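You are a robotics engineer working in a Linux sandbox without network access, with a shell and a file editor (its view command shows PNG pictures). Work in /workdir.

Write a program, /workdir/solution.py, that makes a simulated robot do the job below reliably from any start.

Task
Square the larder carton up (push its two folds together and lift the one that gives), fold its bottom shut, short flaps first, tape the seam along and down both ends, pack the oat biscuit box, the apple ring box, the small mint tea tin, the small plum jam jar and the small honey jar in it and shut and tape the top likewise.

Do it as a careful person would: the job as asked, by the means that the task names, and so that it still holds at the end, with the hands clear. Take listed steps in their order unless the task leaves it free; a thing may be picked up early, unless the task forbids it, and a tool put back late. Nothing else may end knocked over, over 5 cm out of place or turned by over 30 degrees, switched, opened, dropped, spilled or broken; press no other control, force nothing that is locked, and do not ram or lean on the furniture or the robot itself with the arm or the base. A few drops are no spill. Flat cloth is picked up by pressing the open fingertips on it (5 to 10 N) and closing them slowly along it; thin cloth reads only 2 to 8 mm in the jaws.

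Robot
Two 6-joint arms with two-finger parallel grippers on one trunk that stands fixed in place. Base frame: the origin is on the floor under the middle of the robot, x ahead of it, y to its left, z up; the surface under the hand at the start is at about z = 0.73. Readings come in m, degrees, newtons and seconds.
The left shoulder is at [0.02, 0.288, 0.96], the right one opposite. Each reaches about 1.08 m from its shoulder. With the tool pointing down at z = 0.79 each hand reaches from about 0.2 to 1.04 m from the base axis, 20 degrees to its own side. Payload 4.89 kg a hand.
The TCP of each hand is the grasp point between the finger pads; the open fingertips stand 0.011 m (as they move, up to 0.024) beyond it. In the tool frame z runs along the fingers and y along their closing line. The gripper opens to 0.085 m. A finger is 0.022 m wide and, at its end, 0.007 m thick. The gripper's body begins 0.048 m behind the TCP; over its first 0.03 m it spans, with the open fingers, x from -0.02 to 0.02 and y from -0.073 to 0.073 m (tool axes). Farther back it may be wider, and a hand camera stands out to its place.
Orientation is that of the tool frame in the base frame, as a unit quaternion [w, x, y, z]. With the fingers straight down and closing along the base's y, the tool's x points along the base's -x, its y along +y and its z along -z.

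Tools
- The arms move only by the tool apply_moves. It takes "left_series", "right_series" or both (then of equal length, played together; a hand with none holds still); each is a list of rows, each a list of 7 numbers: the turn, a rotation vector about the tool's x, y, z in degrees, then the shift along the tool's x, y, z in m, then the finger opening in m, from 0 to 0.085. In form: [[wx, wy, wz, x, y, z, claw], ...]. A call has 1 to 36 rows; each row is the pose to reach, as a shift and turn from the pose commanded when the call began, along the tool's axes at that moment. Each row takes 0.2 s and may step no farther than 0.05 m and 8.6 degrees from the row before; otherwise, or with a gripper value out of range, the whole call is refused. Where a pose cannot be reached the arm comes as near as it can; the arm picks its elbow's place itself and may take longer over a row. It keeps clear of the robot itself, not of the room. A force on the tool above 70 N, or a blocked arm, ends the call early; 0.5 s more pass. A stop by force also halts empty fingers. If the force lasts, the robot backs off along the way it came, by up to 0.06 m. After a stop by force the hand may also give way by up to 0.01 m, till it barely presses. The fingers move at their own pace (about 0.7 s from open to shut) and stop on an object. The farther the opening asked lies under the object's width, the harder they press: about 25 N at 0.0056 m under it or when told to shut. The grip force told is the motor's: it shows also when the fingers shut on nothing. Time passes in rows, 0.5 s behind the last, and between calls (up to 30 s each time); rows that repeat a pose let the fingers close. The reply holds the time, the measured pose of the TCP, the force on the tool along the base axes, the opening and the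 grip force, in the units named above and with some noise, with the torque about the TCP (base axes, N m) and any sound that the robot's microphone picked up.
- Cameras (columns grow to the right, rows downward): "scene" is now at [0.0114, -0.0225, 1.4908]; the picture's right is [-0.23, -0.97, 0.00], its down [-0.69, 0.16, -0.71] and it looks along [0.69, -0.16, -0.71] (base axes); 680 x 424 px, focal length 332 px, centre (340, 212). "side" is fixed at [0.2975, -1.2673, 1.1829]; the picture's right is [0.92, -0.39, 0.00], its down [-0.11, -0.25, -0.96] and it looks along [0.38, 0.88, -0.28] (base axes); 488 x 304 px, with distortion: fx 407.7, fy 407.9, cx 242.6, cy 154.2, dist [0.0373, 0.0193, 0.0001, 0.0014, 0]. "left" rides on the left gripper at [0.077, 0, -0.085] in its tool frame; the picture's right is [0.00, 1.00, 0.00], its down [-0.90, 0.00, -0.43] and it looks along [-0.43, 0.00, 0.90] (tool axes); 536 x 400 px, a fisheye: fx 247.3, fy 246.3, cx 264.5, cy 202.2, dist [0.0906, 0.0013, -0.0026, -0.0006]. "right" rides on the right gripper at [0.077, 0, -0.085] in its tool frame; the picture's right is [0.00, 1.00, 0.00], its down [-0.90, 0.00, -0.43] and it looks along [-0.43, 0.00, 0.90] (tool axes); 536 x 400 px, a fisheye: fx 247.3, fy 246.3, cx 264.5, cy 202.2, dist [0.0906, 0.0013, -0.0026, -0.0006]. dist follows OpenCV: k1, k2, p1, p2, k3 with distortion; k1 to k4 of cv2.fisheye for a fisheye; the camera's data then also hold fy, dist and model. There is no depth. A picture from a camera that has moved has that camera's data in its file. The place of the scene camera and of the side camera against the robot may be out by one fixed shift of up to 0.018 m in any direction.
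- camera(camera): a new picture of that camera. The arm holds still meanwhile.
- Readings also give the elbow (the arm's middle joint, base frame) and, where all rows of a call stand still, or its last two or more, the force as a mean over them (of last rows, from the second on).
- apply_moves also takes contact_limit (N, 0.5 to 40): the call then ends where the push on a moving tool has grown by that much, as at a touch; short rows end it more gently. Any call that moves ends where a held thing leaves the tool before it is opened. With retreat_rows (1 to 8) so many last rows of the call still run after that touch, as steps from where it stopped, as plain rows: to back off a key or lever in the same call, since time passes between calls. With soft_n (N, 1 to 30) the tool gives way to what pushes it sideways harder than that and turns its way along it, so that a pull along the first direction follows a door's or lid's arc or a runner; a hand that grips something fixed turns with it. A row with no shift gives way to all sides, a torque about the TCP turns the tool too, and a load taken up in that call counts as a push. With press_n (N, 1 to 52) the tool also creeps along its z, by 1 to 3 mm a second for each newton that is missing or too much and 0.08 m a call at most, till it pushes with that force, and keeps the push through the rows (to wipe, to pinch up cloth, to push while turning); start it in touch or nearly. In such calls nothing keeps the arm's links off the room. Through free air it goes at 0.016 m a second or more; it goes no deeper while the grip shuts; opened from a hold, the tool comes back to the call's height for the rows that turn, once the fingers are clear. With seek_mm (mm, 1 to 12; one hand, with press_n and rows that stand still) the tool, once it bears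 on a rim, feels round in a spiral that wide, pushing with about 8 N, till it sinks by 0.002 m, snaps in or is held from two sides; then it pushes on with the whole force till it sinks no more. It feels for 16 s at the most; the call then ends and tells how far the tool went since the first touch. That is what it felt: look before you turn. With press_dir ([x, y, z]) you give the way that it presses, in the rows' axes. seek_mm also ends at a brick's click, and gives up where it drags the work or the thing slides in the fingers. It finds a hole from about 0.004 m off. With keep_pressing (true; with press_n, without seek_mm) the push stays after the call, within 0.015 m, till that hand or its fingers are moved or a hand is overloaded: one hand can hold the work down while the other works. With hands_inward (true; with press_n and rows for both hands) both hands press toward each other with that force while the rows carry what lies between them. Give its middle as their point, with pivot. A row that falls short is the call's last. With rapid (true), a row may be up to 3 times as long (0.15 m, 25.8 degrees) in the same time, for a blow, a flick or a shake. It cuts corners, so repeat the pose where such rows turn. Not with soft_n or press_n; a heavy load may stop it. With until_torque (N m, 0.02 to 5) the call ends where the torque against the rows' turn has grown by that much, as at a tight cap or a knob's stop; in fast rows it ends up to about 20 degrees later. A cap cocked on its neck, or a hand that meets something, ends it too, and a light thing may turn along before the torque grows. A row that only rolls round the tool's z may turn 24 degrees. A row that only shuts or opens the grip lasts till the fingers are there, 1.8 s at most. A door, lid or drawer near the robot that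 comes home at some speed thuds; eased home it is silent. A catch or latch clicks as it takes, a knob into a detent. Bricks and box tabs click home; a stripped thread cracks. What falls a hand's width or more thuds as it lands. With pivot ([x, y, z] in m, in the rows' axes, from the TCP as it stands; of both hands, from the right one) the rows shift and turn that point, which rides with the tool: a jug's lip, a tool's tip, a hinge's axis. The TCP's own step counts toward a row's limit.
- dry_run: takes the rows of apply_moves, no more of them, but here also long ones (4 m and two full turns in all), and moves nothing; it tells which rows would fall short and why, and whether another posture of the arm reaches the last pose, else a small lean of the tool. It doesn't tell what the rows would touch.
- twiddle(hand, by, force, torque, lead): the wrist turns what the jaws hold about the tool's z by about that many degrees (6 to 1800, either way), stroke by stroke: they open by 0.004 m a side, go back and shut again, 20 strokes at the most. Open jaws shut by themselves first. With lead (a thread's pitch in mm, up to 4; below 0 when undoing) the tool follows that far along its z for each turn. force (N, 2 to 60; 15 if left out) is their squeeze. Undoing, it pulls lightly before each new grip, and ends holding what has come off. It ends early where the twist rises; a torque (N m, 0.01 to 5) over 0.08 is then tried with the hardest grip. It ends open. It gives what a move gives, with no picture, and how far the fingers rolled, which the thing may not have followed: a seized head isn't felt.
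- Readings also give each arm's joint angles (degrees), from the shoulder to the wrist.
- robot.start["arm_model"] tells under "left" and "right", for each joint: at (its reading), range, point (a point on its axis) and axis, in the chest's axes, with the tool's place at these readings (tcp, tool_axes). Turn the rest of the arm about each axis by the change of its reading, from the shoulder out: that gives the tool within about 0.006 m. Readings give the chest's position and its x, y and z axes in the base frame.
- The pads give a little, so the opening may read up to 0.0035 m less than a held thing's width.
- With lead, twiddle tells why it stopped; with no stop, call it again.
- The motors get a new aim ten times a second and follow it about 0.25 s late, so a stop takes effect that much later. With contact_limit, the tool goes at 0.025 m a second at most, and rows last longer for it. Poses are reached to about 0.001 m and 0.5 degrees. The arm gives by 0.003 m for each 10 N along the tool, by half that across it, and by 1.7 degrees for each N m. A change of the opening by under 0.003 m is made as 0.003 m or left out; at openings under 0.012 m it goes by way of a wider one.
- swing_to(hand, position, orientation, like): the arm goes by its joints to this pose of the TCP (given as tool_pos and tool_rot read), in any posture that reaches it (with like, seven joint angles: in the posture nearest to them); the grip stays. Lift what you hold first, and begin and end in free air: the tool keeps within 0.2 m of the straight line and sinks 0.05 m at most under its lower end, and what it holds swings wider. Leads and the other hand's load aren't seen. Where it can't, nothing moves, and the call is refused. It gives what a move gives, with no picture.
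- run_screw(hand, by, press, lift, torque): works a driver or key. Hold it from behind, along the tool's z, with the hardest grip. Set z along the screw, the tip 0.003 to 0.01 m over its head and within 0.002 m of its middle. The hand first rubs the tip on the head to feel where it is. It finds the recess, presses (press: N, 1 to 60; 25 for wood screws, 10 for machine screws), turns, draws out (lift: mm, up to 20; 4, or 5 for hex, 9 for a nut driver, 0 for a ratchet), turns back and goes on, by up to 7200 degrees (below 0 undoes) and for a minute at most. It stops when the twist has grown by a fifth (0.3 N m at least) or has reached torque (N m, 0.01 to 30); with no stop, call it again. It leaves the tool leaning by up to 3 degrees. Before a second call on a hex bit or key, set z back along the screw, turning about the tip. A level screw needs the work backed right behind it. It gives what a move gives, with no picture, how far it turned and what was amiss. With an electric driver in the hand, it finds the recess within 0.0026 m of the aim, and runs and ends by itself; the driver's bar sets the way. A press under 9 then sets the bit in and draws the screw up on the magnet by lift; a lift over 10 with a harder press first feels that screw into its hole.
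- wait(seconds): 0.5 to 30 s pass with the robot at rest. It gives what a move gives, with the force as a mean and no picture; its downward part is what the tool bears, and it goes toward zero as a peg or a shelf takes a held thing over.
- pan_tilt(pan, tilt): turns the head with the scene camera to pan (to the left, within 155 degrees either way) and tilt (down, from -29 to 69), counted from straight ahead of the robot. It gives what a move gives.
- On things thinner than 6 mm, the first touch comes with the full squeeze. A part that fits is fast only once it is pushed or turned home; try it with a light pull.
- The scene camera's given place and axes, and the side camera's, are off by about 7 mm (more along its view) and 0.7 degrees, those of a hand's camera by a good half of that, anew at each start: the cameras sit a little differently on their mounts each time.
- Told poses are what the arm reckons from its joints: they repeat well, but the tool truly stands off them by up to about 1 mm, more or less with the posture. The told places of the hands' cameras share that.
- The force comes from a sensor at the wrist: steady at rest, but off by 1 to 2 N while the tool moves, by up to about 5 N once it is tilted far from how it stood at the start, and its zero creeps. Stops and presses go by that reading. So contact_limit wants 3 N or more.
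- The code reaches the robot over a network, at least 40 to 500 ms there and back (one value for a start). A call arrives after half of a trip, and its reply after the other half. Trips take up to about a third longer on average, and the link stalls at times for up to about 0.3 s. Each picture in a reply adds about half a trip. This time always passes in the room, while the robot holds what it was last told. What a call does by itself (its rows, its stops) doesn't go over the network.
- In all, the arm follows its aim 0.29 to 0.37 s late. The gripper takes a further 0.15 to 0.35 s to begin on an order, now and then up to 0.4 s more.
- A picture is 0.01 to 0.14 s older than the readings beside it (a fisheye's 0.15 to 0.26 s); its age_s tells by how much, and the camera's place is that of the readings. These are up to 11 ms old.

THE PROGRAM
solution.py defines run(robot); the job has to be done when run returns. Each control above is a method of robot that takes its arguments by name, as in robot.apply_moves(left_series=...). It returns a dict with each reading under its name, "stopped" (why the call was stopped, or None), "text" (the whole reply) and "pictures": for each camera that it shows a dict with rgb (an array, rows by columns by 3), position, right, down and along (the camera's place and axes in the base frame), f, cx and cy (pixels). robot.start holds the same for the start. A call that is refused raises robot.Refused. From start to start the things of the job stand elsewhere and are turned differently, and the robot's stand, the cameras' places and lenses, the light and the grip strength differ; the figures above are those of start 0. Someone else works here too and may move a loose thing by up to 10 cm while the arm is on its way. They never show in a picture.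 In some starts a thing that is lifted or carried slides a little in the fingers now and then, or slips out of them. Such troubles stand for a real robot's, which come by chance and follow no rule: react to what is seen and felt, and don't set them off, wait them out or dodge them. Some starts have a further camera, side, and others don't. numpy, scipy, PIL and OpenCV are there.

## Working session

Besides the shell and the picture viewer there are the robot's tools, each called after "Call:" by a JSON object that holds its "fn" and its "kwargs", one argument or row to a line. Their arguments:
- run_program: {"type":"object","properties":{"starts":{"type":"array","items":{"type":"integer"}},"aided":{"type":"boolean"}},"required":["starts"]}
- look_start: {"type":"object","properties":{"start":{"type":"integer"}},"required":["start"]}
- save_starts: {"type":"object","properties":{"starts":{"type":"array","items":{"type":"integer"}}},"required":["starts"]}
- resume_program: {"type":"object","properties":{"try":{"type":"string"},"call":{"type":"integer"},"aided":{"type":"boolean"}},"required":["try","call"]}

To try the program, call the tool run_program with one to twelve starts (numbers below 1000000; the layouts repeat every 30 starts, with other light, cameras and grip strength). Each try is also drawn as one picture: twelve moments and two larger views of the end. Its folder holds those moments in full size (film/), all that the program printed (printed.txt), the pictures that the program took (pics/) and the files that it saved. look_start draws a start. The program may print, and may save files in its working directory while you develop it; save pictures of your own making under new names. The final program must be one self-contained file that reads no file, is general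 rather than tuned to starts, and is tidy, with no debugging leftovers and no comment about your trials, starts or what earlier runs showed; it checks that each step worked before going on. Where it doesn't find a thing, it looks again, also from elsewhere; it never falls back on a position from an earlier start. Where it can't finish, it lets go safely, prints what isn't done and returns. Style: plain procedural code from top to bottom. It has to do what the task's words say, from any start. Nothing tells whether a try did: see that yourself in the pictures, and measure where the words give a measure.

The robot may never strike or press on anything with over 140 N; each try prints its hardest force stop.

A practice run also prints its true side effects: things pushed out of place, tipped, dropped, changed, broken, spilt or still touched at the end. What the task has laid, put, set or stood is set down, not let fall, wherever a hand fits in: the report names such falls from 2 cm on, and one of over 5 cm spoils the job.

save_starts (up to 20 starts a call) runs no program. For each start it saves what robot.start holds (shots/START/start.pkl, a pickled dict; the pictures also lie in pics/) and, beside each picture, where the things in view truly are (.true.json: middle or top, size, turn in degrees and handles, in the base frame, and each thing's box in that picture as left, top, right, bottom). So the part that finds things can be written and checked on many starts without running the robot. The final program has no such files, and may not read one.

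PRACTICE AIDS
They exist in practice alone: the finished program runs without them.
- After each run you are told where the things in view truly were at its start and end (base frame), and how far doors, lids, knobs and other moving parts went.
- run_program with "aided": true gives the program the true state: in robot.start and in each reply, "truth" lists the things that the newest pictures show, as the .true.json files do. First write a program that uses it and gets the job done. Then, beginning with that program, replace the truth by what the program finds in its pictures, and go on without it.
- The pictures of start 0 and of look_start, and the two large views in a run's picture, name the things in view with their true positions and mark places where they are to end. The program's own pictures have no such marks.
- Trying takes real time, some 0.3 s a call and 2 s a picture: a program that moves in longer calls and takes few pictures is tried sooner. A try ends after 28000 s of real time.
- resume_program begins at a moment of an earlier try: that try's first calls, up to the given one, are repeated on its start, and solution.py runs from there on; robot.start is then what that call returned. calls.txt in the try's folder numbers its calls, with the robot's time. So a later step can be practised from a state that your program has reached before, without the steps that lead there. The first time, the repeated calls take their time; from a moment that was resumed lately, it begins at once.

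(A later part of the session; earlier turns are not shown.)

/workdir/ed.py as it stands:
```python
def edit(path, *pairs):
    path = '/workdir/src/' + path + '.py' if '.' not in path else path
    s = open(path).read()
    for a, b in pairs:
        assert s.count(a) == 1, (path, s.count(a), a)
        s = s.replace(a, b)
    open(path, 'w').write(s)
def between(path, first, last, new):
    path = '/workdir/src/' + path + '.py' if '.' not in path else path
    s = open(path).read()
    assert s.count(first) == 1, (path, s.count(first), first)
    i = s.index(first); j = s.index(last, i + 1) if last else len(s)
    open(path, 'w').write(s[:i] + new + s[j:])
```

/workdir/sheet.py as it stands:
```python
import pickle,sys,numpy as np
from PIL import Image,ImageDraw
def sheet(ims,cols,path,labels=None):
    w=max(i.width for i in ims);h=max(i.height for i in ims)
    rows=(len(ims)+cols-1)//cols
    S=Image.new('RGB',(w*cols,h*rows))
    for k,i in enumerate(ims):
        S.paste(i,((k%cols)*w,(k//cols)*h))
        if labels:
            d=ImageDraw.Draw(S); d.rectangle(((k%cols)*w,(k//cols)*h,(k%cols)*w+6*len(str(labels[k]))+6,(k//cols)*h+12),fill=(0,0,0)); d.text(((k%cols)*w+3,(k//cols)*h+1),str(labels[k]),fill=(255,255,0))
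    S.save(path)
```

Call:
{"fn": "run_program", "kwargs": {
  "starts": [1,2,3,4,5,6,8,9],
  "aided": true
}}

```text
start 1: the program ran to its end; ended at 502 s after 151 calls; force stops 0; side effects: none; picture: runs/053_start1/film.png
truly, at the start (base frame, m): larder carton middle [0.833, -0.198, 0.732], turned -103.0 degrees; oat biscuit box middle [0.837, 0.207, 0.761], turned -139.0 degrees; larder carton inside top [0.789, -0.188, 0.808], turned -103.0 degrees; apple ring box middle [0.913, 0.154, 0.765], turned -139.0 degrees; small mint tea tin middle [0.916, 0.276, 0.774], turned -139.0 degrees; small plum jam jar middle [0.846, 0.334, 0.771], turned -139.0 degrees; small honey jar middle [0.774, 0.271, 0.771], turned -139.0 degrees; larder carton back bottom flap middle [0.712, -0.324, 0.741], turned to 0.0 degrees (shut 90.0, open 0.0); larder carton right bottom flap middle [0.708, -0.359, 0.734], turned to -0.0 degrees (shut 90.0, open 0.0); larder carton front bottom flap middle [0.746, -0.178, 0.732], turned to 0.0 degrees (shut 90.0, open 0.0); larder carton left bottom flap middle [0.758, -0.145, 0.738], turned to 0.0 degrees (shut 90.0, open 0.0); larder carton back wall middle [0.799, -0.344, 0.741], turned to 178.0 degrees (shut 90.0, open 0.0); larder carton right wall middle [0.791, -0.379, 0.734], turned to 2.0 degrees (shut 90.0, open 0.0); larder carton left wall middle [0.841, -0.164, 0.738], turned to 2.0 degrees (shut 90.0, open 0.0); larder carton back top flap middle [0.885, -0.364, 0.741], turned to 0.0 degrees (shut 90.0, open 0.0); larder carton right top flap middle [0.874, -0.398, 0.734], turned to -0.0 degrees (shut 90.0, open 0.0)
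truly, at the end (base frame, m): larder carton middle [0.859, -0.014, 0.856], turned 132.0 degrees; oat biscuit box middle [0.837, 0.207, 0.761], turned -139.0 degrees; larder carton inside top [0.802, -0.065, 0.901], turned 132.0 degrees; apple ring box middle [0.913, 0.154, 0.765], turned -139.0 degrees; small mint tea tin middle [0.916, 0.276, 0.774], turned -139.0 degrees; small plum jam jar middle [0.846, 0.334, 0.771], turned -139.0 degrees; small honey jar middle [0.774, 0.271, 0.771], turned -139.0 degrees
truly, parts that move: larder carton back bottom flap turns from 90 (shut) to 0 (open) degrees: 0 at the start, -7.3 to 90.3 on the way, 52.5 at the end; larder carton right bottom flap turns from 90 (shut) to 0 (open) degrees: -0 at the start, -0 to 109.9 on the way, 87.2 at the end; larder carton front bottom flap turns from 90 (shut) to 0 (open) degrees: 0 at the start, 0 to 90.3 on the way, 52.9 at the end; larder carton left bottom flap turns from 90 (shut) to 0 (open) degrees: 0 at the start, 0 to 138.9 on the way, 87.2 at the end; larder carton back wall turns from 90 (shut) to 0 (open) degrees: 178 at the start, 45 to 178 on the way, 90.1 at the end; larder carton right wall turns from 90 (shut) to 0 (open) degrees: 2 at the start, 2 to 135 on the way, 89.9 at the end; larder carton left wall turns from 90 (shut) to 0 (open) degrees: 2 at the start, 2 to 135 on the way, 89.9 at the end; larder carton back top flap turns from 90 (shut) to 0 (open) degrees: 0 at the start, 0 to 3.7 on the way, 1.6 at the end
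#95 tape the bottom: the tape gun is not to be seen
#119 tape the bottom: the tape gun is not to be seen
#143 tape the bottom: the tape gun is not to be seen
GAVE UP tape the bottom

start 2: the program ran to its end; ended at 1182 s after 364 calls; force stops 0; side effects: lp gun on the floor; picture: runs/053_start2/film.png
truly, at the start (base frame, m): larder carton middle [0.769, -0.195, 0.732], turned -85.0 degrees; oat biscuit box middle [0.866, 0.141, 0.761], turned 29.0 degrees; larder carton inside top [0.725, -0.199, 0.808], turned -85.0 degrees; apple ring box middle [0.803, 0.21, 0.765], turned 29.0 degrees; small mint tea tin middle [0.774, 0.092, 0.774], turned 29.0 degrees; small plum jam jar middle [0.83, 0.019, 0.771], turned 29.0 degrees; small honey jar middle [0.914, 0.065, 0.771], turned 29.0 degrees; larder carton front bottom flap middle [0.681, -0.203, 0.732], turned to 0.0 degrees (shut 90.0, open 0.0); larder carton left bottom flap middle [0.682, -0.167, 0.738], turned to 0.0 degrees (shut 90.0, open 0.0); larder carton back bottom flap middle [0.695, -0.352, 0.741], turned to 0.0 degrees (shut 90.0, open 0.0); larder carton left wall middle [0.766, -0.16, 0.738], turned to 2.0 degrees (shut 90.0, open 0.0); larder carton back wall middle [0.783, -0.344, 0.741], turned to 178.0 degrees (shut 90.0, open 0.0); larder goods board middle [0.829, 0.121, 0.735], turned 29.0 degrees; larder carton left top flap middle [0.851, -0.152, 0.738], turned to 0.0 degrees (shut 90.0, open 0.0); larder carton front top flap middle [0.858, -0.186, 0.732], turned to 0.0 degrees (shut 90.0, open 0.0); larder carton back top flap middle [0.872, -0.336, 0.741], turned to 0.0 degrees (shut 90.0, open 0.0)
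truly, at the end (base frame, m): larder carton middle [0.86, -0.186, 0.782], turned -44.0 degrees; oat biscuit box middle [0.755, -0.23, 0.758], turned 135.0 degrees; larder carton inside top [0.807, -0.242, 0.738], turned -44.0 degrees; apple ring box middle [0.819, -0.305, 0.762], turned -44.0 degrees; small mint tea tin middle [0.833, -0.219, 0.767], turned -135.0 degrees; small plum jam jar middle [0.783, -0.179, 0.768], turned 148.0 degrees; small honey jar middle [0.872, -0.264, 0.768], turned -34.0 degrees
truly, parts that move: larder carton front bottom flap turns from 90 (shut) to 0 (open) degrees: 0 at the start, -0.6 to 90.3 on the way, 90 at the end; larder carton left bottom flap turns from 90 (shut) to 0 (open) degrees: 0 at the start, 0 to 129.7 on the way, 89.7 at the end; larder carton back bottom flap turns from 90 (shut) to 0 (open) degrees: 0 at the start, -7.3 to 90.3 on the way, 90 at the end; larder carton left wall turns from 90 (shut) to 0 (open) degrees: 2 at the start, 2 to 135 on the way, 89.8 at the end; larder carton back wall turns from 90 (shut) to 0 (open) degrees: 178 at the start, 45 to 178 on the way, 90.2 at the end; larder carton left top flap turns from 90 (shut) to 0 (open) degrees: 0 at the start, 0 to 111.3 on the way, 90 at the end; larder carton front top flap turns from 90 (shut) to 0 (open) degrees: 0 at the start, -1.2 to 90.3 on the way, 90.3 at the end; larder carton back top flap turns from 90 (shut) to 0 (open) degrees: 0 at the start, -8.4 to 90.3 on the way, 90.3 at the end
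#316 tape the top: the tape gun is caught on the carton
#333 tape the top: the right hand cannot reach
#357 tape the top: the tape gun is not to be seen
GAVE UP tape the top

start 3: the program ran to its end; ended at 452 s after 146 calls; force stops 0; side effects: lp gun on the floor; picture: runs/053_start3/film.png
truly, at the start (base frame, m): larder carton middle [0.866, -0.16, 0.732], turned -99.0 degrees; oat biscuit box middle [0.899, 0.199, 0.761], turned 124.0 degrees; larder carton inside top [0.822, -0.153, 0.808], turned -99.0 degrees; apple ring box middle [0.836, 0.13, 0.765], turned 124.0 degrees; small mint tea tin middle [0.957, 0.112, 0.774], turned 124.0 degrees; small plum jam jar middle [1.024, 0.174, 0.771], turned 124.0 degrees; small honey jar middle [0.97, 0.254, 0.771], turned 124.0 degrees; larder carton back bottom flap middle [0.754, -0.294, 0.741], turned to 0.0 degrees (shut 90.0, open 0.0); larder carton right bottom flap middle [0.752, -0.329, 0.734], turned to -0.0 degrees (shut 90.0, open 0.0); larder carton front bottom flap middle [0.778, -0.146, 0.732], turned to 0.0 degrees (shut 90.0, open 0.0); larder carton left bottom flap middle [0.787, -0.112, 0.738], turned to 0.0 degrees (shut 90.0, open 0.0); larder goods board middle [0.922, 0.164, 0.735], turned 124.0 degrees
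truly, at the end (base frame, m): larder carton middle [0.919, -0.172, 0.856], turned 150.0 degrees; oat biscuit box middle [0.899, 0.199, 0.761], turned 124.0 degrees; larder carton inside top [0.881, -0.239, 0.901], turned 150.0 degrees; apple ring box middle [0.836, 0.13, 0.765], turned 124.0 degrees; small mint tea tin middle [0.957, 0.112, 0.774], turned 124.0 degrees; small plum jam jar middle [1.024, 0.174, 0.771], turned 124.0 degrees; small honey jar middle [0.97, 0.254, 0.771], turned 124.0 degrees
truly, parts that move: larder carton back bottom flap turns from 90 (shut) to 0 (open) degrees: 0 at the start, -5.9 to 90.3 on the way, 90.3 at the end; larder carton right bottom flap turns from 90 (shut) to 0 (open) degrees: -0 at the start, -0 to 114 on the way, 90 at the end; larder carton front bottom flap turns from 90 (shut) to 0 (open) degrees: 0 at the start, -0.4 to 90.3 on the way, 90.3 at the end; larder carton left bottom flap turns from 90 (shut) to 0 (open) degrees: 0 at the start, 0 to 127 on the way, 90 at the end; larder carton back wall turns from 90 (shut) to 0 (open) degrees: 178 at the start, 45 to 178 on the way, 90.2 at the end; larder carton back top flap turns from 90 (shut) to 0 (open) degrees: 0 at the start, -0.1 to 4.6 on the way, 0.1 at the end; larder carton left wall turns from 90 (shut) to 0 (open) degrees: 2 at the start, 2 to 135 on the way, 89.8 at the end; larder carton front top flap turns from 90 (shut) to 0 (open) degrees: 0 at the start, -0.1 to 4.3 on the way, 2.2 at the end
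#119 tape the bottom: the tape gun is caught on the carton
#137 tape the bottom: the right hand cannot reach
#142 tape the bottom: the right hand cannot reach
GAVE UP tape the bottom

start 4: the program ran to its end; ended at 1243 s after 358 calls; force stops 0; side effects: none; picture: runs/053_start4/film.png
truly, at the start (base frame, m): larder carton middle [0.662, -0.151, 0.732], turned -100.0 degrees; oat biscuit box middle [0.805, 0.152, 0.761], turned 103.0 degrees; larder carton inside top [0.618, -0.143, 0.808], turned -100.0 degrees; apple ring box middle [0.722, 0.111, 0.765], turned 103.0 degrees; small mint tea tin middle [0.828, 0.05, 0.774], turned 103.0 degrees; small plum jam jar middle [0.912, 0.084, 0.771], turned 103.0 degrees; small honey jar middle [0.891, 0.177, 0.771], turned 103.0 degrees; larder carton back wall middle [0.637, -0.299, 0.741], turned to 178.0 degrees (shut 90.0, open 0.0); larder carton back bottom flap middle [0.549, -0.283, 0.741], turned to 0.0 degrees (shut 90.0, open 0.0); larder carton right wall middle [0.631, -0.333, 0.734], turned to 2.0 degrees (shut 90.0, open 0.0); larder carton back top flap middle [0.724, -0.314, 0.741], turned to 0.0 degrees (shut 90.0, open 0.0); larder carton right bottom flap middle [0.547, -0.319, 0.734], turned to -0.0 degrees (shut 90.0, open 0.0); larder carton right top flap middle [0.714, -0.348, 0.734], turned to -0.0 degrees (shut 90.0, open 0.0); larder carton left wall middle [0.668, -0.116, 0.738], turned to 2.0 degrees (shut 90.0, open 0.0); larder carton front bottom flap middle [0.575, -0.136, 0.732], turned to 0.0 degrees (shut 90.0, open 0.0); larder carton front top flap middle [0.75, -0.166, 0.732], turned to 0.0 degrees (shut 90.0, open 0.0)
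truly, at the end (base frame, m): larder carton middle [0.703, -0.083, 0.782], turned -45.0 degrees; oat biscuit box middle [0.593, -0.121, 0.758], turned 134.0 degrees; larder carton inside top [0.648, -0.137, 0.738], turned -45.0 degrees; apple ring box middle [0.663, -0.2, 0.762], turned -47.0 degrees; small mint tea tin middle [0.674, -0.111, 0.767], turned -45.0 degrees; small plum jam jar middle [0.624, -0.072, 0.768], turned -145.0 degrees; small honey jar middle [0.718, -0.157, 0.768], turned 25.0 degrees
truly, parts that move: larder carton back wall turns from 90 (shut) to 0 (open) degrees: 178 at the start, 45 to 178 on the way, 90.5 at the end; larder carton back bottom flap turns from 90 (shut) to 0 (open) degrees: 0 at the start, -6.4 to 90.3 on the way, 90 at the end; larder carton right wall turns from 90 (shut) to 0 (open) degrees: 2 at the start, 2 to 135 on the way, 89.5 at the end; larder carton back top flap turns from 90 (shut) to 0 (open) degrees: 0 at the start, -7.8 to 90.3 on the way, 90.2 at the end; larder carton right bottom flap turns from 90 (shut) to 0 (open) degrees: -0 at the start, -0 to 113.9 on the way, 89.7 at the end; larder carton right top flap turns from 90 (shut) to 0 (open) degrees: -0 at the start, -0 to 112 on the way, 90 at the end; larder carton left wall turns from 90 (shut) to 0 (open) degrees: 2 at the start, 2 to 135 on the way, 89.5 at the end; larder carton front bottom flap turns from 90 (shut) to 0 (open) degrees: 0 at the start, 0 to 90.3 on the way, 90 at the end
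DONE 1243.0

start 5: the program ran to its end; ended at 1285 s after 411 calls; force stops 0; side effects: none; picture: runs/053_start5/film.png
truly, at the start (base frame, m): larder carton middle [0.79, -0.235, 0.732], turned -90.0 degrees; oat biscuit box middle [0.875, 0.082, 0.761], turned 170.0 degrees; larder carton inside top [0.745, -0.235, 0.808], turned -90.0 degrees; apple ring box middle [0.881, -0.01, 0.765], turned 170.0 degrees; small mint tea tin middle [0.977, 0.064, 0.774], turned 170.0 degrees; small plum jam jar middle [0.979, 0.155, 0.771], turned 170.0 degrees; small honey jar middle [0.884, 0.172, 0.771], turned 170.0 degrees; larder carton back bottom flap middle [0.701, -0.385, 0.741], turned to 0.0 degrees (shut 90.0, open 0.0); larder carton right bottom flap middle [0.705, -0.42, 0.734], turned to -0.0 degrees (shut 90.0, open 0.0); larder carton front bottom flap middle [0.701, -0.235, 0.732], turned to 0.0 degrees (shut 90.0, open 0.0); larder carton left bottom flap middle [0.705, -0.2, 0.738], turned to 0.0 degrees (shut 90.0, open 0.0); larder carton back wall middle [0.79, -0.385, 0.741], turned to 178.0 degrees (shut 90.0, open 0.0); larder carton right wall middle [0.79, -0.42, 0.734], turned to 2.0 degrees (shut 90.0, open 0.0); larder carton left wall middle [0.79, -0.2, 0.738], turned to 2.0 degrees (shut 90.0, open 0.0); larder carton back top flap middle [0.879, -0.385, 0.741], turned to 0.0 degrees (shut 90.0, open 0.0); larder carton right top flap middle [0.875, -0.42, 0.734], turned to -0.0 degrees (shut 90.0, open 0.0)
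truly, at the end (base frame, m): larder carton middle [0.839, -0.173, 0.782], turned -45.0 degrees; oat biscuit box middle [0.733, -0.216, 0.758], turned -44.0 degrees; larder carton inside top [0.784, -0.227, 0.738], turned -45.0 degrees; apple ring box middle [0.793, -0.291, 0.762], turned 135.0 degrees; small mint tea tin middle [0.809, -0.209, 0.767], turned 44.0 degrees; small plum jam jar middle [0.765, -0.162, 0.768], turned -95.0 degrees; small honey jar middle [0.847, -0.251, 0.768], turned 95.0 degrees
truly, parts that move: larder carton back bottom flap turns from 90 (shut) to 0 (open) degrees: 0 at the start, -7.3 to 90.3 on the way, 90 at the end; larder carton right bottom flap turns from 90 (shut) to 0 (open) degrees: -0 at the start, -0 to 114 on the way, 89.7 at the end; larder carton front bottom flap turns from 90 (shut) to 0 (open) degrees: 0 at the start, -0.2 to 90.3 on the way, 90 at the end; larder carton left bottom flap turns from 90 (shut) to 0 (open) degrees: 0 at the start, 0 to 131.5 on the way, 89.7 at the end; larder carton back wall turns from 90 (shut) to 0 (open) degrees: 178 at the start, 45 to 178 on the way, 90.3 at the end; larder carton right wall turns from 90 (shut) to 0 (open) degrees: 2 at the start, 2 to 135 on the way, 89.7 at the end; larder carton left wall turns from 90 (shut) to 0 (open) degrees: 2 at the start, 2 to 135 on the way, 89.7 at the end; larder carton back top flap turns from 90 (shut) to 0 (open) degrees: 0 at the start, -7.7 to 90.3 on the way, 90.2 at the end
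#252 pack the plum jam jar: the plum jam jar is not in the jaws
#300 pack the honey jar: stopped in row 6 (right hand): the held thing left the tool; the commanded pose is now the
DONE 1285.0

start 6: the program ran to its end; ended at 1364 s after 410 calls; force stops 0; side effects: none; picture: runs/053_start6/film.png
truly, at the start (base frame, m): larder carton middle [0.74, -0.135, 0.732], turned -90.0 degrees; oat biscuit box middle [0.851, 0.246, 0.761], turned 142.0 degrees; larder carton inside top [0.695, -0.135, 0.808], turned -90.0 degrees; apple ring box middle [0.813, 0.161, 0.765], turned 142.0 degrees; small mint tea tin middle [0.933, 0.182, 0.774], turned 142.0 degrees; small plum jam jar middle [0.977, 0.261, 0.771], turned 142.0 degrees; small honey jar middle [0.901, 0.32, 0.771], turned 142.0 degrees; larder carton back bottom flap middle [0.651, -0.285, 0.741], turned to 0.0 degrees (shut 90.0, open 0.0); larder carton right bottom flap middle [0.655, -0.32, 0.734], turned to -0.0 degrees (shut 90.0, open 0.0); larder carton front bottom flap middle [0.651, -0.135, 0.732], turned to 0.0 degrees (shut 90.0, open 0.0); larder carton left bottom flap middle [0.655, -0.1, 0.738], turned to 0.0 degrees (shut 90.0, open 0.0); larder carton back wall middle [0.74, -0.285, 0.741], turned to 178.0 degrees (shut 90.0, open 0.0); larder carton left wall middle [0.74, -0.1, 0.738], turned to 2.0 degrees (shut 90.0, open 0.0); larder carton back top flap middle [0.829, -0.285, 0.741], turned to 0.0 degrees (shut 90.0, open 0.0); larder carton front top flap middle [0.829, -0.135, 0.732], turned to 0.0 degrees (shut 90.0, open 0.0); larder carton left top flap middle [0.825, -0.1, 0.738], turned to 0.0 degrees (shut 90.0, open 0.0)
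truly, at the end (base frame, m): larder carton middle [0.79, -0.052, 0.782], turned -45.0 degrees; oat biscuit box middle [0.686, -0.095, 0.758], turned -46.0 degrees; larder carton inside top [0.735, -0.106, 0.738], turned -45.0 degrees; apple ring box middle [0.746, -0.17, 0.762], turned 136.0 degrees; small mint tea tin middle [0.763, -0.081, 0.767], turned 45.0 degrees; small plum jam jar middle [0.716, -0.036, 0.768], turned -112.0 degrees; small honey jar middle [0.808, -0.126, 0.768], turned 62.0 degrees
truly, parts that move: larder carton back bottom flap turns from 90 (shut) to 0 (open) degrees: 0 at the start, -8.2 to 90.3 on the way, 90 at the end; larder carton right bottom flap turns from 90 (shut) to 0 (open) degrees: -0 at the start, -0 to 111.3 on the way, 89.7 at the end; larder carton front bottom flap turns from 90 (shut) to 0 (open) degrees: 0 at the start, 0 to 90.3 on the way, 90 at the end; larder carton left bottom flap turns from 90 (shut) to 0 (open) degrees: 0 at the start, 0 to 133.7 on the way, 89.7 at the end; larder carton back wall turns from 90 (shut) to 0 (open) degrees: 178 at the start, 45 to 178 on the way, 90.3 at the end; larder carton left wall turns from 90 (shut) to 0 (open) degrees: 2 at the start, 2 to 135 on the way, 89.7 at the end; larder carton back top flap turns from 90 (shut) to 0 (open) degrees: 0 at the start, -8.6 to 90.3 on the way, 90.2 at the end; larder carton front top flap turns from 90 (shut) to 0 (open) degrees: 0 at the start, -1.4 to 90.3 on the way, 90.3 at the end
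DONE 1364.3

start 8: the program ran to its end; ended at 1262 s after 378 calls; force stops 0; side effects: none; picture: runs/053_start8/film.png
truly, at the start (base frame, m): larder carton middle [0.839, -0.177, 0.732], turned -109.0 degrees; oat biscuit box middle [0.852, 0.181, 0.761], turned 98.0 degrees; larder carton inside top [0.797, -0.162, 0.808], turned -109.0 degrees; apple ring box middle [0.766, 0.147, 0.765], turned 98.0 degrees; small mint tea tin middle [0.867, 0.078, 0.774], turned 98.0 degrees; small plum jam jar middle [0.954, 0.104, 0.771], turned 98.0 degrees; small honey jar middle [0.941, 0.199, 0.771], turned 98.0 degrees; larder carton back bottom flap middle [0.706, -0.289, 0.741], turned to 0.0 degrees (shut 90.0, open 0.0); larder carton right bottom flap middle [0.698, -0.323, 0.734], turned to -0.0 degrees (shut 90.0, open 0.0); larder carton back wall middle [0.79, -0.318, 0.741], turned to 178.0 degrees (shut 90.0, open 0.0); larder carton right wall middle [0.778, -0.351, 0.734], turned to 2.0 degrees (shut 90.0, open 0.0); larder carton front bottom flap middle [0.755, -0.147, 0.732], turned to 0.0 degrees (shut 90.0, open 0.0); larder carton left bottom flap middle [0.771, -0.115, 0.738], turned to 0.0 degrees (shut 90.0, open 0.0); larder carton back top flap middle [0.873, -0.347, 0.741], turned to 0.0 degrees (shut 90.0, open 0.0); larder carton right top flap middle [0.858, -0.379, 0.734], turned to -0.0 degrees (shut 90.0, open 0.0); larder carton left wall middle [0.851, -0.143, 0.738], turned to 2.0 degrees (shut 90.0, open 0.0)
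truly, at the end (base frame, m): larder carton middle [0.848, -0.128, 0.782], turned -45.0 degrees; oat biscuit box middle [0.74, -0.172, 0.758], turned -44.0 degrees; larder carton inside top [0.794, -0.182, 0.738], turned -45.0 degrees; apple ring box middle [0.805, -0.244, 0.762], turned -41.0 degrees; small mint tea tin middle [0.816, -0.161, 0.767], turned 46.0 degrees; small plum jam jar middle [0.769, -0.115, 0.768], turned -146.0 degrees; small honey jar middle [0.858, -0.205, 0.768], turned 50.0 degrees
truly, parts that move: larder carton back bottom flap turns from 90 (shut) to 0 (open) degrees: 0 at the start, -4.9 to 90.3 on the way, 90 at the end; larder carton right bottom flap turns from 90 (shut) to 0 (open) degrees: -0 at the start, -0 to 109.7 on the way, 89.7 at the end; larder carton back wall turns from 90 (shut) to 0 (open) degrees: 178 at the start, 45.2 to 178 on the way, 90.3 at the end; larder carton right wall turns from 90 (shut) to 0 (open) degrees: 2 at the start, 2 to 134.8 on the way, 89.7 at the end; larder carton front bottom flap turns from 90 (shut) to 0 (open) degrees: 0 at the start, 0 to 90.3 on the way, 90 at the end; larder carton left bottom flap turns from 90 (shut) to 0 (open) degrees: 0 at the start, 0 to 137.1 on the way, 89.7 at the end; larder carton back top flap turns from 90 (shut) to 0 (open) degrees: 0 at the start, -7.1 to 90.3 on the way, 90.2 at the end; larder carton right top flap turns from 90 (shut) to 0 (open) degrees: -0 at the start, -0 to 112 on the way, 90 at the end
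DONE 1261.9

start 9: the program ran to its end; ended at 1249 s after 359 calls; force stops 0; side effects: none; picture: runs/053_start9/film.png
truly, at the start (base frame, m): larder carton middle [0.749, -0.113, 0.732], turned -57.0 degrees; oat biscuit box middle [0.817, 0.235, 0.761], turned 94.0 degrees; larder carton inside top [0.711, -0.137, 0.808], turned -57.0 degrees; apple ring box middle [0.728, 0.207, 0.765], turned 94.0 degrees; small mint tea tin middle [0.824, 0.131, 0.774], turned 94.0 degrees; small plum jam jar middle [0.912, 0.152, 0.771], turned 94.0 degrees; small honey jar middle [0.906, 0.247, 0.771], turned 94.0 degrees; larder carton back bottom flap middle [0.755, -0.287, 0.741], turned to 0.0 degrees (shut 90.0, open 0.0); larder carton front bottom flap middle [0.674, -0.161, 0.732], turned to 0.0 degrees (shut 90.0, open 0.0); larder carton right bottom flap middle [0.777, -0.315, 0.734], turned to -0.0 degrees (shut 90.0, open 0.0); larder carton left bottom flap middle [0.658, -0.129, 0.738], turned to 0.0 degrees (shut 90.0, open 0.0); larder carton back wall middle [0.829, -0.239, 0.741], turned to 178.0 degrees (shut 90.0, open 0.0); larder carton right wall middle [0.848, -0.269, 0.734], turned to 2.0 degrees (shut 90.0, open 0.0); larder carton left wall middle [0.73, -0.083, 0.738], turned to 2.0 degrees (shut 90.0, open 0.0); larder carton back top flap middle [0.904, -0.191, 0.741], turned to 0.0 degrees (shut 90.0, open 0.0); larder goods board middle [0.819, 0.193, 0.735], turned 94.0 degrees
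truly, at the end (base frame, m): larder carton middle [0.788, -0.061, 0.782], turned -45.0 degrees; oat biscuit box middle [0.687, -0.109, 0.758], turned -46.0 degrees; larder carton inside top [0.734, -0.115, 0.738], turned -45.0 degrees; apple ring box middle [0.744, -0.181, 0.762], turned -45.0 degrees; small mint tea tin middle [0.758, -0.096, 0.767], turned 45.0 degrees; small plum jam jar middle [0.713, -0.055, 0.768], turned -168.0 degrees; small honey jar middle [0.805, -0.134, 0.768], turned 22.0 degrees
truly, parts that move: larder carton back bottom flap turns from 90 (shut) to 0 (open) degrees: 0 at the start, -7.8 to 90.3 on the way, 90 at the end; larder carton front bottom flap turns from 90 (shut) to 0 (open) degrees: 0 at the start, 0 to 90.3 on the way, 90 at the end; larder carton right bottom flap turns from 90 (shut) to 0 (open) degrees: -0 at the start, -0 to 114.8 on the way, 89.7 at the end; larder carton left bottom flap turns from 90 (shut) to 0 (open) degrees: 0 at the start, 0 to 130 on the way, 89.7 at the end; larder carton back wall turns from 90 (shut) to 0 (open) degrees: 178 at the start, 45 to 178 on the way, 90.7 at the end; larder carton right wall turns from 90 (shut) to 0 (open) degrees: 2 at the start, 2 to 135 on the way, 89.3 at the end; larder carton left wall turns from 90 (shut) to 0 (open) degrees: 2 at the start, 2 to 135 on the way, 89.3 at the end; larder carton back top flap turns from 90 (shut) to 0 (open) degrees: 0 at the start, -8.4 to 3.6 on the way, 0 at the end
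#65 fold the long bottom flaps: short flaps held: the push is 2 N
#320 fold the long top flaps: long flap half shut: the push is -0 N
#335 fold the long top flaps: long flap half shut: the push is -0 N
#352 fold the long top flaps: long flap shut: the push is 1 N
GAVE UP fold the long top flaps
```

```bash
cd /workdir
grep -h "moved\|FAILED\|^==" runs/053_start5/log.txt | cut -c1-170 | grep -v "carton by" | tail -32; for k in 1 2 3 4 6 8 9; do echo "-- $k"; grep "moved" runs/053_start$k/log.txt | grep -v "moved .*\(box\|tin\|jar\|gun\) by \[[-0-9. e]* 0\.[1-9]" | cut -c1-110 | head -12; done
```

```text
== gun in hand (call 93, 308s, cpu 10)
     moved lue tape gun by [-0.258 0.042 0.23] to [0.567, -0.594, 0.989] -144.0 89
     moved lue tape gun by [0.311 0.257 0.092] to [0.878, -0.337, 1.081] 18.0 90
     moved lue tape gun by [-0.324 0.134 0.042] to [0.554, -0.203, 1.123] -51.0 89
== tip the carton over (call 135, 438s, cpu 11)
== stand it top up (call 147, 482s, cpu 12)
== pack the oat biscuit box (call 159, 528s, cpu 12)
== pack the apple ring box (call 176, 580s, cpu 18)
     moved  biscuit box by [-0.14 -0.296 -0.003] to [0.735, -0.214, 0.758] -47.0 0
== pack the mint tea tin (call 194, 634s, cpu 23)
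     moved ple ring box by [-0.087 -0.279 -0.003] to [0.794, -0.289, 0.762] 134.0 0
     moved mint tea tin by [-0.194 0.074 -0.01] to [0.783, 0.138, 0.764] 169.0 0
== pack the plum jam jar (call 227, 725s, cpu 25)
     moved mint tea tin by [0.026 -0.347 0.004] to [0.809, -0.209, 0.768] 44.0 0
     moved plum jam jar by [-0.197 -0.016 -0.01] to [0.782, 0.139, 0.761] 169.0 0
FAILED at #252 pack the plum jam jar: Failed('the plum jam jar is not in the jaws') @pack:1158 pick:1088
     moved plum jam jar by [-0.023 0.07 0] to [0.759, 0.209, 0.761] 169.0 0
== pack the honey jar (call 274, 852s, cpu 28)
     moved plum jam jar by [0.006 -0.37 0.007] to [0.765, -0.161, 0.768] -95.0 0
     moved ll honey jar by [-0.105 -0.033 -0.01] to [0.779, 0.139, 0.761] 170.0 0
FAILED at #300 pack the honey jar: Failed('stopped in row 6 (right hand): the held thing left the tool; the commanded pose is now the measured one') @pack:1158 pick:1090 
== fold the short top flaps (call 326, 986s, cpu 31)
     moved ll honey jar by [0.062 -0.389 0.007] to [0.846, -0.251, 0.768] 95.0 0
== fold the long top flaps (call 336, 1026s, cpu 32)
== tape the top (call 354, 1096s, cpu 33)
     moved lue tape gun by [0.275 -0.44 -0.364] to [0.829, -0.643, 0.759] 0.0 0
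== gun in hand (call 370, 1150s, cpu 36)
     moved lue tape gun by [-0.267 0.044 0.226] to [0.562, -0.599, 0.985] -147.0 90
     moved lue tape gun by [0.335 0.253 0.02] to [0.897, -0.346, 1.005] 60.0 90
     moved lue tape gun by [-0.325 0.122 0.048] to [0.572, -0.224, 1.053] -49.0 89
== take the hands away (call 410, 1278s, cpu 37)
== end (call 411, 1285s, cpu 37)
-- 1
     moved arder carton by [-0.015 -0.057 0] to [0.818, -0.255, 0.732] -104.0 0
     moved arder carton by [0.09 0.192 0.124] to [0.908, -0.063, 0.856] 135.0 90
     moved arder carton by [-0.017 0.018 0] to [0.891, -0.045, 0.856] 134.0 90
     moved arder carton by [-0.011 0.01 0] to [0.876, -0.033, 0.856] 133.0 90
     moved arder carton by [-0.009 0.009 0] to [0.868, -0.023, 0.856] 132.0 90
-- 2
     moved arder carton by [0.007 -0.061 0] to [0.776, -0.256, 0.732] -86.0 0
     moved arder carton by [0.079 0.077 0.124] to [0.855, -0.179, 0.856] 135.0 90
     moved arder carton by [-0.014 0.013 0] to [0.841, -0.166, 0.856] 134.0 90
     moved arder carton by [-0.006 0.003 0] to [0.835, -0.163, 0.856] 133.0 90
     moved arder carton by [-0.026 -0.035 -0.124] to [0.813, -0.196, 0.732] 133.0 0
     moved arder carton by [0.037 0.023 0.05] to [0.85, -0.173, 0.782] -45.0 90
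     moved  biscuit box by [-0.123 -0.356 -0.003] to [0.743, -0.215, 0.758] 134.0 0
     moved ple ring box by [0.004 -0.5 -0.003] to [0.807, -0.29, 0.762] -46.0 0
     moved mint tea tin by [0.048 -0.297 -0.006] to [0.822, -0.205, 0.768] -136.0 0
     moved plum jam jar by [-0.057 -0.184 -0.003] to [0.773, -0.165, 0.768] 146.0 0
     moved ll honey jar by [-0.054 -0.317 -0.003] to [0.86, -0.252, 0.768] -35.0 0
     moved lue tape gun by [0.271 -0.377 -0.365] to [0.838, -0.584, 0.759] 4.0 0
-- 3
     moved arder carton by [-0.007 -0.054 0] to [0.859, -0.214, 0.732] -101.0 0
     moved arder carton by [0.047 0.086 0.124] to [0.906, -0.128, 0.856] 135.0 90
     moved arder carton by [-0.015 0.013 0] to [0.891, -0.115, 0.856] 135.0 90
     moved arder carton by [0.028 -0.059 0] to [0.919, -0.172, 0.856] 150.0 90
-- 4
     moved arder carton by [-0.009 -0.056 0] to [0.653, -0.207, 0.732] -100.0 0
     moved arder carton by [0.062 0.108 0.124] to [0.715, -0.099, 0.856] 135.0 90
     moved arder carton by [-0.017 0.016 0] to [0.698, -0.083, 0.856] 135.0 90
     moved arder carton by [-0.006 0.002 0] to [0.692, -0.081, 0.856] 135.0 90
     moved arder carton by [-0.027 -0.031 -0.124] to [0.669, -0.112, 0.732] 133.0 0
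     moved arder carton by [0.033 0.029 0.05] to [0.702, -0.083, 0.782] -45.0 90
     moved  biscuit box by [-0.212 -0.273 -0.003] to [0.593, -0.121, 0.758] 134.0 0
     moved ple ring box by [-0.055 -0.308 -0.003] to [0.667, -0.197, 0.762] -45.0 0
     moved mint tea tin by [-0.155 -0.161 -0.006] to [0.673, -0.111, 0.768] -45.0 0
     moved plum jam jar by [-0.288 -0.156 -0.003] to [0.624, -0.072, 0.768] -146.0 0
     moved ll honey jar by [-0.189 0.064 -0.01] to [0.702, 0.241, 0.761] 103.0 0
     moved ll honey jar by [0.016 -0.398 0.007] to [0.718, -0.157, 0.768] 25.0 0
-- 6
     moved arder carton by [0 -0.053 0] to [0.74, -0.188, 0.732] -91.0 0
     moved arder carton by [0.044 0.141 0.124] to [0.784, -0.047, 0.856] 135.0 90
     moved arder carton by [-0.015 0.015 0] to [0.769, -0.032, 0.856] 135.0 90
     moved arder carton by [-0.028 -0.031 -0.124] to [0.739, -0.062, 0.732] 131.0 0
     moved arder carton by [0.05 0.01 0.05] to [0.789, -0.052, 0.782] -45.0 90
     moved  biscuit box by [-0.153 -0.008 -0.01] to [0.698, 0.238, 0.751] -173.0 0
     moved  biscuit box by [-0.013 -0.332 0.007] to [0.685, -0.094, 0.758] -46.0 0
     moved ple ring box by [-0.113 -0.038 -0.01] to [0.7, 0.123, 0.755] 143.0 0
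     moved ple ring box by [0.05 -0.29 0.007] to [0.75, -0.167, 0.762] 135.0 0
     moved mint tea tin by [-0.211 -0.084 -0.01] to [0.722, 0.098, 0.764] 52.0 0
     moved mint tea tin by [0.04 -0.179 0.004] to [0.762, -0.081, 0.768] 45.0 0
     moved plum jam jar by [-0.276 -0.023 -0.01] to [0.701, 0.238, 0.761] 142.0 0
-- 8
     moved arder carton by [-0.02 -0.053 0] to [0.819, -0.23, 0.732] -110.0 0
     moved arder carton by [0.037 0.09 0.124] to [0.856, -0.14, 0.856] 135.0 90
     moved arder carton by [-0.019 0.018 0] to [0.837, -0.122, 0.856] 135.0 90
     moved arder carton by [-0.027 -0.03 -0.124] to [0.809, -0.147, 0.732] 134.0 0
     moved arder carton by [0.039 0.02 0.05] to [0.848, -0.127, 0.782] -45.0 90
     moved  biscuit box by [-0.153 -0.18 -0.01] to [0.699, 0.001, 0.751] 98.0 0
     moved  biscuit box by [0.04 -0.172 0.007] to [0.739, -0.171, 0.758] -44.0 0
     moved ple ring box by [0.044 -0.387 -0.003] to [0.81, -0.24, 0.762] -44.0 0
     moved mint tea tin by [-0.051 -0.239 -0.006] to [0.816, -0.161, 0.768] 46.0 0
     moved plum jam jar by [-0.234 -0.123 -0.01] to [0.72, -0.019, 0.761] 53.0 0
     moved plum jam jar by [0.049 -0.096 0.007] to [0.769, -0.115, 0.768] -146.0 0
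     moved ll honey jar by [-0.242 -0.201 -0.01] to [0.699, -0.002, 0.761] 97.0 0
-- 9
     moved arder carton by [0.03 -0.045 0] to [0.779, -0.158, 0.732] -58.0 0
     moved arder carton by [0.024 0.083 0.124] to [0.803, -0.075, 0.856] 135.0 90
     moved arder carton by [-0.015 0.013 0] to [0.788, -0.062, 0.856] 135.0 90
     moved arder carton by [-0.027 -0.032 -0.124] to [0.759, -0.092, 0.732] 134.0 0
     moved arder carton by [0.03 0.032 0.05] to [0.789, -0.06, 0.782] -45.0 90
     moved  biscuit box by [-0.178 -0.053 -0.01] to [0.639, 0.182, 0.751] 139.0 0
     moved  biscuit box by [0.048 -0.291 0.007] to [0.687, -0.109, 0.758] -46.0 0
     moved ple ring box by [0.019 -0.385 -0.003] to [0.748, -0.178, 0.762] -45.0 0
     moved mint tea tin by [-0.066 -0.228 -0.006] to [0.758, -0.096, 0.768] 45.0 0
     moved plum jam jar by [-0.271 -0.012 -0.01] to [0.642, 0.14, 0.761] 94.0 0
     moved plum jam jar by [0.071 -0.195 0.007] to [0.713, -0.055, 0.768] -168.0 0
     moved ll honey jar by [-0.266 -0.068 -0.01] to [0.64, 0.179, 0.761] 97.0 0
```

```bash
cd /workdir && grep -n "survey\|gun" runs/053_start1/log.txt | head -12 | cut -c1-200; sed -n '/== tape the bottom/,$p' runs/053_start3/log.txt | cut -c1-230 | head -48
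```

```text
1:== find the carton, the tape gun and the goods (call 0, 0s, cpu 0)
3:  #13 34s survey: [0.896 -0.5389 -5.5] [0.84 -0.1 -45.0] [0.8677 0.2303 0] 
46:  #88 300s gun: [0.9051 -0.5493 -1.6] 0.3886 
47:  #91 312s gun: [0.9067 -0.5468 -1.6] 0.4774 
48:  #93 319s gun: [0.909 -0.5496 -2.4] 0.3507 
49:  #95 326s gun: [0.9063 -0.5502 -2.0] 0.3971 
50:FAILED at #95 tape the bottom: Failed('the tape gun is not to be seen') @tape:1003 take_gun:810 find_gun:779
58:  #112 378s gun: [0.9055 -0.5494 -1.7] 0.3909 
59:  #115 391s gun: [0.9067 -0.547 -1.3] 0.4754 
60:  #117 398s gun: [0.9094 -0.5494 -2.2] 0.3513 
61:  #119 405s gun: [0.9059 -0.5504 -2.0] 0.4021 
62:FAILED at #119 tape the bottom: Failed('the tape gun is not to be seen') @tape:1003 take_gun:810 find_gun:779
== tape the bottom (call 78, 259s, cpu 7)
  #80 266s carton: [0.8299 -0.166 -47.0 44.9 49.0] 0.9166 
     truth bbf=48 btf=2 bw=90 fbf=44 lbf=87 ltf=0 lw=90 rbf=87 rw=90 [0.886, -0.112, 0.856] 134.0 90
  #84 285s long flaps held: 19.1 [-2.5 0.1 20.9] 
  #86 291s carton: [0.8316 -0.1673 -47.3] 0.7952 
     truth bbf=90 btf=1 bw=90 fbf=90 lbf=90 lw=90 rbf=90 rtf=-0 rw=90 [0.887, -0.113, 0.856] 134.0 90
  #88 295s gun: [0.8616 -0.5453 -15.9] 0.8431 
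  #91 304s gun grip: 0.022 [-0.6 0.7 2.5] 
  #92 304s in hand: 41.9 [-54.1 -18.5 5.1] 0.6772 
== gun in hand (call 94, 314s, cpu 10)
     moved lue tape gun by [-0.276 0.014 0.229] to [0.583, -0.523, 0.988] 33.0 91
  #96 321s in hand: 42.7 [-53.3 -16.6 -3.2] 0.7547 
     moved lue tape gun by [0.362 0.238 0.093] to [0.945, -0.285, 1.081] 6.0 90
  #98 326s seam: 0.0045 0.8275 tape 0.0085 0.5981 
     truth blue tape gun [0.945, -0.285, 1.081] 6.0
  #100 332s roll: (0.095 0 90 28 7) [-1.1 1.0 9.4] 0.022 [0 -44.0 0] 
  #101 333s roll: (0.095 0 90 28 7) [-0.5881 0.5424 7.8] 0.022 [0 -44.0 1.7] 
  #105 342s roll: (0.1134 -0.058 0 -20 4) [5.0 0.5561 0.2] 0.022 [0 -4.0 2.3] 
  #106 345s roll: (0.1134 -0.023 0 -20 6.5) [6.5 -0.4437 -1.2] 0.0224 [1.9 -4.0 2.3]  heard: rip
  #108 359s roll: (0.085 0 90 28 8) [1.1 -0.7343 6.8] 0.022 [1.9 -4.0 2.3]  heard: rip | rip
  #109 364s roll: (0.02 0 90 30 9) [1.7 -1.1 8.1] 0.022 [1.9 -4.0 2.3]  heard: rip, rip
  #110 STOP stopped in row 4 (left hand): the held thing left the tool; the commanded pose is now the measured one
  #113 374s carton held: 14.5 [-1.6 0.9 15.9] 
  #114 375s carton held: 19.7 [-1.5 1.0 21.1] 
  #115 377s roll: (0.02 0 90 30 9) [0.0971 -2.4 2.0] 0.022 [1.9 -4.0 2.3] 
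  #116 378s roll: (0.02 0 90 30 9) [-0.6608 -1.2 9.3] 0.022 [1.9 -4.0 -3.0] 
  #118 393s roll: (-0.1284 0 90 62 5) [1.0 -0.9491 0.4] 0.022 [1.9 -4.0 -2.8]  heard: rip, rip, rip, rip | rip, rip, rip
FAILED at #119 tape the bottom: Failed('the tape gun is caught on the carton') @tape:1005 tape_seam:986 roll:940
     moved lue tape gun by [-0.27 0.285 -0.063] to [0.675, 0.0, 1.018] -47.0 90
     truth bbf=90 bw=90 fbf=90 ftf=3 lbf=90 rbf=90 rtf=-0 rw=90 [0.889, -0.111, 0.856] 134.0 90
  #125 403s in hand: 43.9 [-58.7 -16.1 -5.1] 0.6209 
  #129 423s gun down: [1.9 0.9 -3.4]  heard: snap
     moved arder carton by [0.028 -0.059 0] to [0.919, -0.172, 0.856] 150.0 90
  #136 443s carton: [0.7613 -0.191 -25.3 44.4 51.3] 0.147  heard: thud
     truth  [0.919, -0.172, 0.856] 150.0 90
FAILED at #137 tape the bottom: Failed('the right hand cannot reach') @tape:999 find_carton:475 look:297 travel:237 move:209 play:202
     truth  [0.919, -0.172, 0.856] 150.0 90
take the hand away: the right hand cannot reach
FAILED at #142 tape the bottom: Failed('the right hand cannot reach') @tape:999 find_carton:475 look:297 travel:237 move:209 play:202
     truth  [0.919, -0.172, 0.856] 150.0 90
take the hand away: the right hand cannot reach
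```

```bash
cd /workdir && for k in 2 4 5 6 8 9; do echo "-- $k"; grep "roll: (-0.1\(284\|134 -0.0[12]\)\|caught\|gun down" runs/053_start$k/log.txt | cut -c1-120; done; python3 - <<'EOF'
import glob
from sheet import *
fs=glob.glob('runs/053_start3/o_119_fail_*')+glob.glob('runs/053_start2/o_316_fail_left*')+glob.glob('runs/053_start1/o_088*')+glob.glob('runs/053_start1/o_091*')
sheet([Image.open(f).convert('RGB') for f in fs],3,'/tmp/v.png',[f[5:] for f in fs])
EOF
```

```text
-- 2
  #117 389s roll: (-0.1284 0 90 62 5) [-0.6998 -0.1739 0.9] 0.0221 [2.4 -2.5 -7.7]  heard: rip, rip, rip, rip | rip, rip
  #118 391s roll: (-0.1134 -0.019 180 62 4) [-11.3 -1.2 1.2] 0.0221 [2.4 -2.5 -7.7]  heard: rip
  #119 393s roll: (-0.1134 -0.022 180 62 5) [-11.8 -0.9728 1.5] 0.0221 [2.4 -2.5 -7.7] 
  #120 394s roll: (-0.1134 -0.022 180 62 5) [-4.0 -0.0417 -0.8] 0.0221 [-3.5 -2.5 -7.7] 
  #132 438s gun down: [-1.0 1.1 -4.0] 
  #315 1043s roll: (-0.1284 0 90 62 5) [-0.1362 -0.2854 -0.1] 0.0224 [2.4 0.5 -5.1]  heard: rip, rip, rip, rip | rip, ri
FAILED at #316 tape the top: Failed('the tape gun is caught on the carton') @tape:1005 tape_seam:986 roll:940
  #326 1075s gun down: [-0.8 0.5 -3.8]  heard: snap
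-- 4
  #122 423s roll: (-0.1284 0 90 62 5) [0.1177 1.8 -1.3] 0.0221 [-1.6 -4.5 -9.3]  heard: rip, rip, rip, rip | rip, rip
  #123 426s roll: (-0.1134 -0.019 180 62 4) [-7.6 2.1 -0.2] 0.0221 [-1.6 -4.5 -9.3]  heard: rip
  #124 428s roll: (-0.1134 -0.022 180 62 5) [-8.1 1.3 0.1] 0.0224 [-1.6 -4.5 -9.3] 
  #125 429s roll: (-0.1134 -0.022 180 62 5) [-4.7 1.4 -1.2] 0.0224 [-4.3 -4.5 -9.3] 
  #137 479s gun down: [0.1 -0.5 -1.4] 
  #341 1182s roll: (-0.1284 0 90 62 5) [1.1 1.1 -1.3] 0.0228 [1.8 -1.5 -8.0]  heard: rip, rip, rip, rip | rip, rip, rip
  #342 1185s roll: (-0.1134 -0.019 180 62 4) [-7.1 1.2 -0.4] 0.0224 [1.8 -1.5 -8.0]  heard: rip
  #343 1186s roll: (-0.1134 -0.022 180 62 5) [-7.9 1.2 -0.4] 0.0224 [1.8 -1.5 -8.0] 
  #344 1188s roll: (-0.1134 -0.022 180 62 5) [-4.2 1.2 -1.5] 0.0224 [-0.6289 -1.5 -8.0] 
  #355 1231s gun down: [0.2 0.1 -3.1] 
-- 5
  #118 386s roll: (-0.1284 0 90 62 5) [-1.1 -1.5 -3.4] 0.0221 [0.2463 -0.5 -8.7]  heard: rip, rip, rip | rip, rip, rip
  #119 389s roll: (-0.1134 -0.019 180 62 4) [-10.4 -1.1 -2.6] 0.0221 [0.2463 -0.5 -8.7]  heard: rip
  #120 390s roll: (-0.1134 -0.022 180 62 5) [-11.1 -1.1 -1.6] 0.0221 [0.2463 -0.5 -8.7] 
  #121 392s roll: (-0.1134 -0.022 180 62 5) [-4.4 -1.8 -3.5] 0.0221 [-5.0 -0.5 -8.7] 
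  #133 434s gun down: [-1.8 -0.8 -3.9] 
  #393 1226s roll: (-0.1284 0 90 62 5) [-0.6181 -1.8 -3.4] 0.0225 [1.5 3.0 -2.5]  heard: rip, rip, rip, rip, rip | rip, 
  #394 1229s roll: (-0.1134 -0.019 180 62 4) [-8.8 -0.9391 -2.6] 0.0221 [1.5 3.0 -2.5]  heard: rip
  #395 1230s roll: (-0.1134 -0.022 180 62 5) [-10.2 -1.3 -3.2] 0.0221 [1.5 3.0 -2.5] 
  #396 1232s roll: (-0.1134 -0.022 180 62 5) [-3.6 -2.1 -3.2] 0.0221 [-3.0 3.0 -2.5] 
  #408 1275s gun down: [-1.6 -0.5 -2.9] 
-- 6
  #118 398s roll: (-0.1284 0 90 62 5) [0.5261 1.2 -3.7] 0.0221 [1.7 0.5 -9.8]  heard: rip, rip, rip, rip | rip, rip, rip
  #119 401s roll: (-0.1134 -0.019 180 62 4) [-11.4 1.1 -2.3] 0.0224 [1.7 0.5 -9.8]  heard: rip
  #120 402s roll: (-0.1134 -0.022 180 62 5) [-11.6 1.4 -1.8] 0.0224 [1.7 0.5 -9.8] 
  #121 404s roll: (-0.1134 -0.022 180 62 5) [-4.3 0.2037 -3.0] 0.0224 [-4.0 0.5 -9.8] 
  #133 449s gun down: [-0.1 0.4 -6.4] 
  #392 1303s roll: (-0.1284 0 90 62 5) [-1.4 0.2782 -3.7] 0.0227 [-0.2186 -3.0 -8.9]  heard: rip, rip, rip, rip | rip, r
  #393 1306s roll: (-0.1134 -0.019 180 62 4) [-9.0 0.3239 -2.3] 0.0224 [-0.2186 -3.0 -8.9]  heard: rip
  #394 1307s roll: (-0.1134 -0.022 180 62 5) [-8.6 0.5372 -2.2] 0.0224 [-0.2186 -3.0 -8.9] 
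  #395 1308s roll: (-0.1134 -0.022 180 62 5) [-4.7 0.6208 -3.4] 0.0224 [-3.3 -3.0 -8.9] 
  #407 1354s gun down: [-0.3 0.5 -6.5] 
-- 8
  #118 395s roll: (-0.1284 0 90 62 5) [0.6637 -3.4 -1.6] 0.022 [1.0 1.5 -6.3]  heard: rip, rip, rip, rip | rip, rip, rip
  #119 398s roll: (-0.1134 -0.019 180 62 4) [-7.0 -2.9 -1.3] 0.024 [1.0 1.5 -6.3]  heard: rip
  #120 399s roll: (-0.1134 -0.022 180 62 5) [-6.9 -3.1 -0.8] 0.024 [1.0 1.5 -6.3] 
  #132 443s gun down: [-1.8 -2.3 -4.4] 
  #360 1200s roll: (-0.1284 0 90 62 5) [0.2715 -3.5 -1.0] 0.022 [1.0 1.0 -8.1]  heard: rip, rip, rip, rip | rip, rip, ri
  #361 1203s roll: (-0.1134 -0.019 180 62 4) [-7.2 -3.0 -0.7] 0.0236 [1.0 1.0 -8.1]  heard: rip
  #362 1204s roll: (-0.1134 -0.022 180 62 5) [-7.2 -3.7 -0.3] 0.024 [1.0 1.0 -8.1] 
  #363 1206s roll: (-0.1134 -0.022 180 62 5) [-3.9 -3.5 -1.5] 0.024 [-0.8126 1.0 -8.1] 
  #375 1251s gun down: [-1.7 -2.5 -4.6] 
-- 9
  #126 449s roll: (-0.1284 0 90 62 5) [-0.8439 -0.5725 -0.4] 0.0219 [3.0 1.5 -7.0]  heard: rip, rip, rip, rip | rip, rip
  #127 452s roll: (-0.1134 -0.019 180 62 4) [-13.5 -0.4628 1.5] 0.0225 [3.0 1.5 -7.0]  heard: rip
  #128 454s roll: (-0.1134 -0.022 180 62 5) [-13.6 -0.4639 1.7] 0.0225 [3.0 1.5 -7.0] 
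  #129 456s roll: (-0.1134 -0.022 180 62 5) [-4.8 -0.0389 -0.5] 0.0225 [-4.5 1.5 -7.0] 
  #141 502s gun down: [-1.5 0.2 -5.1] 
```

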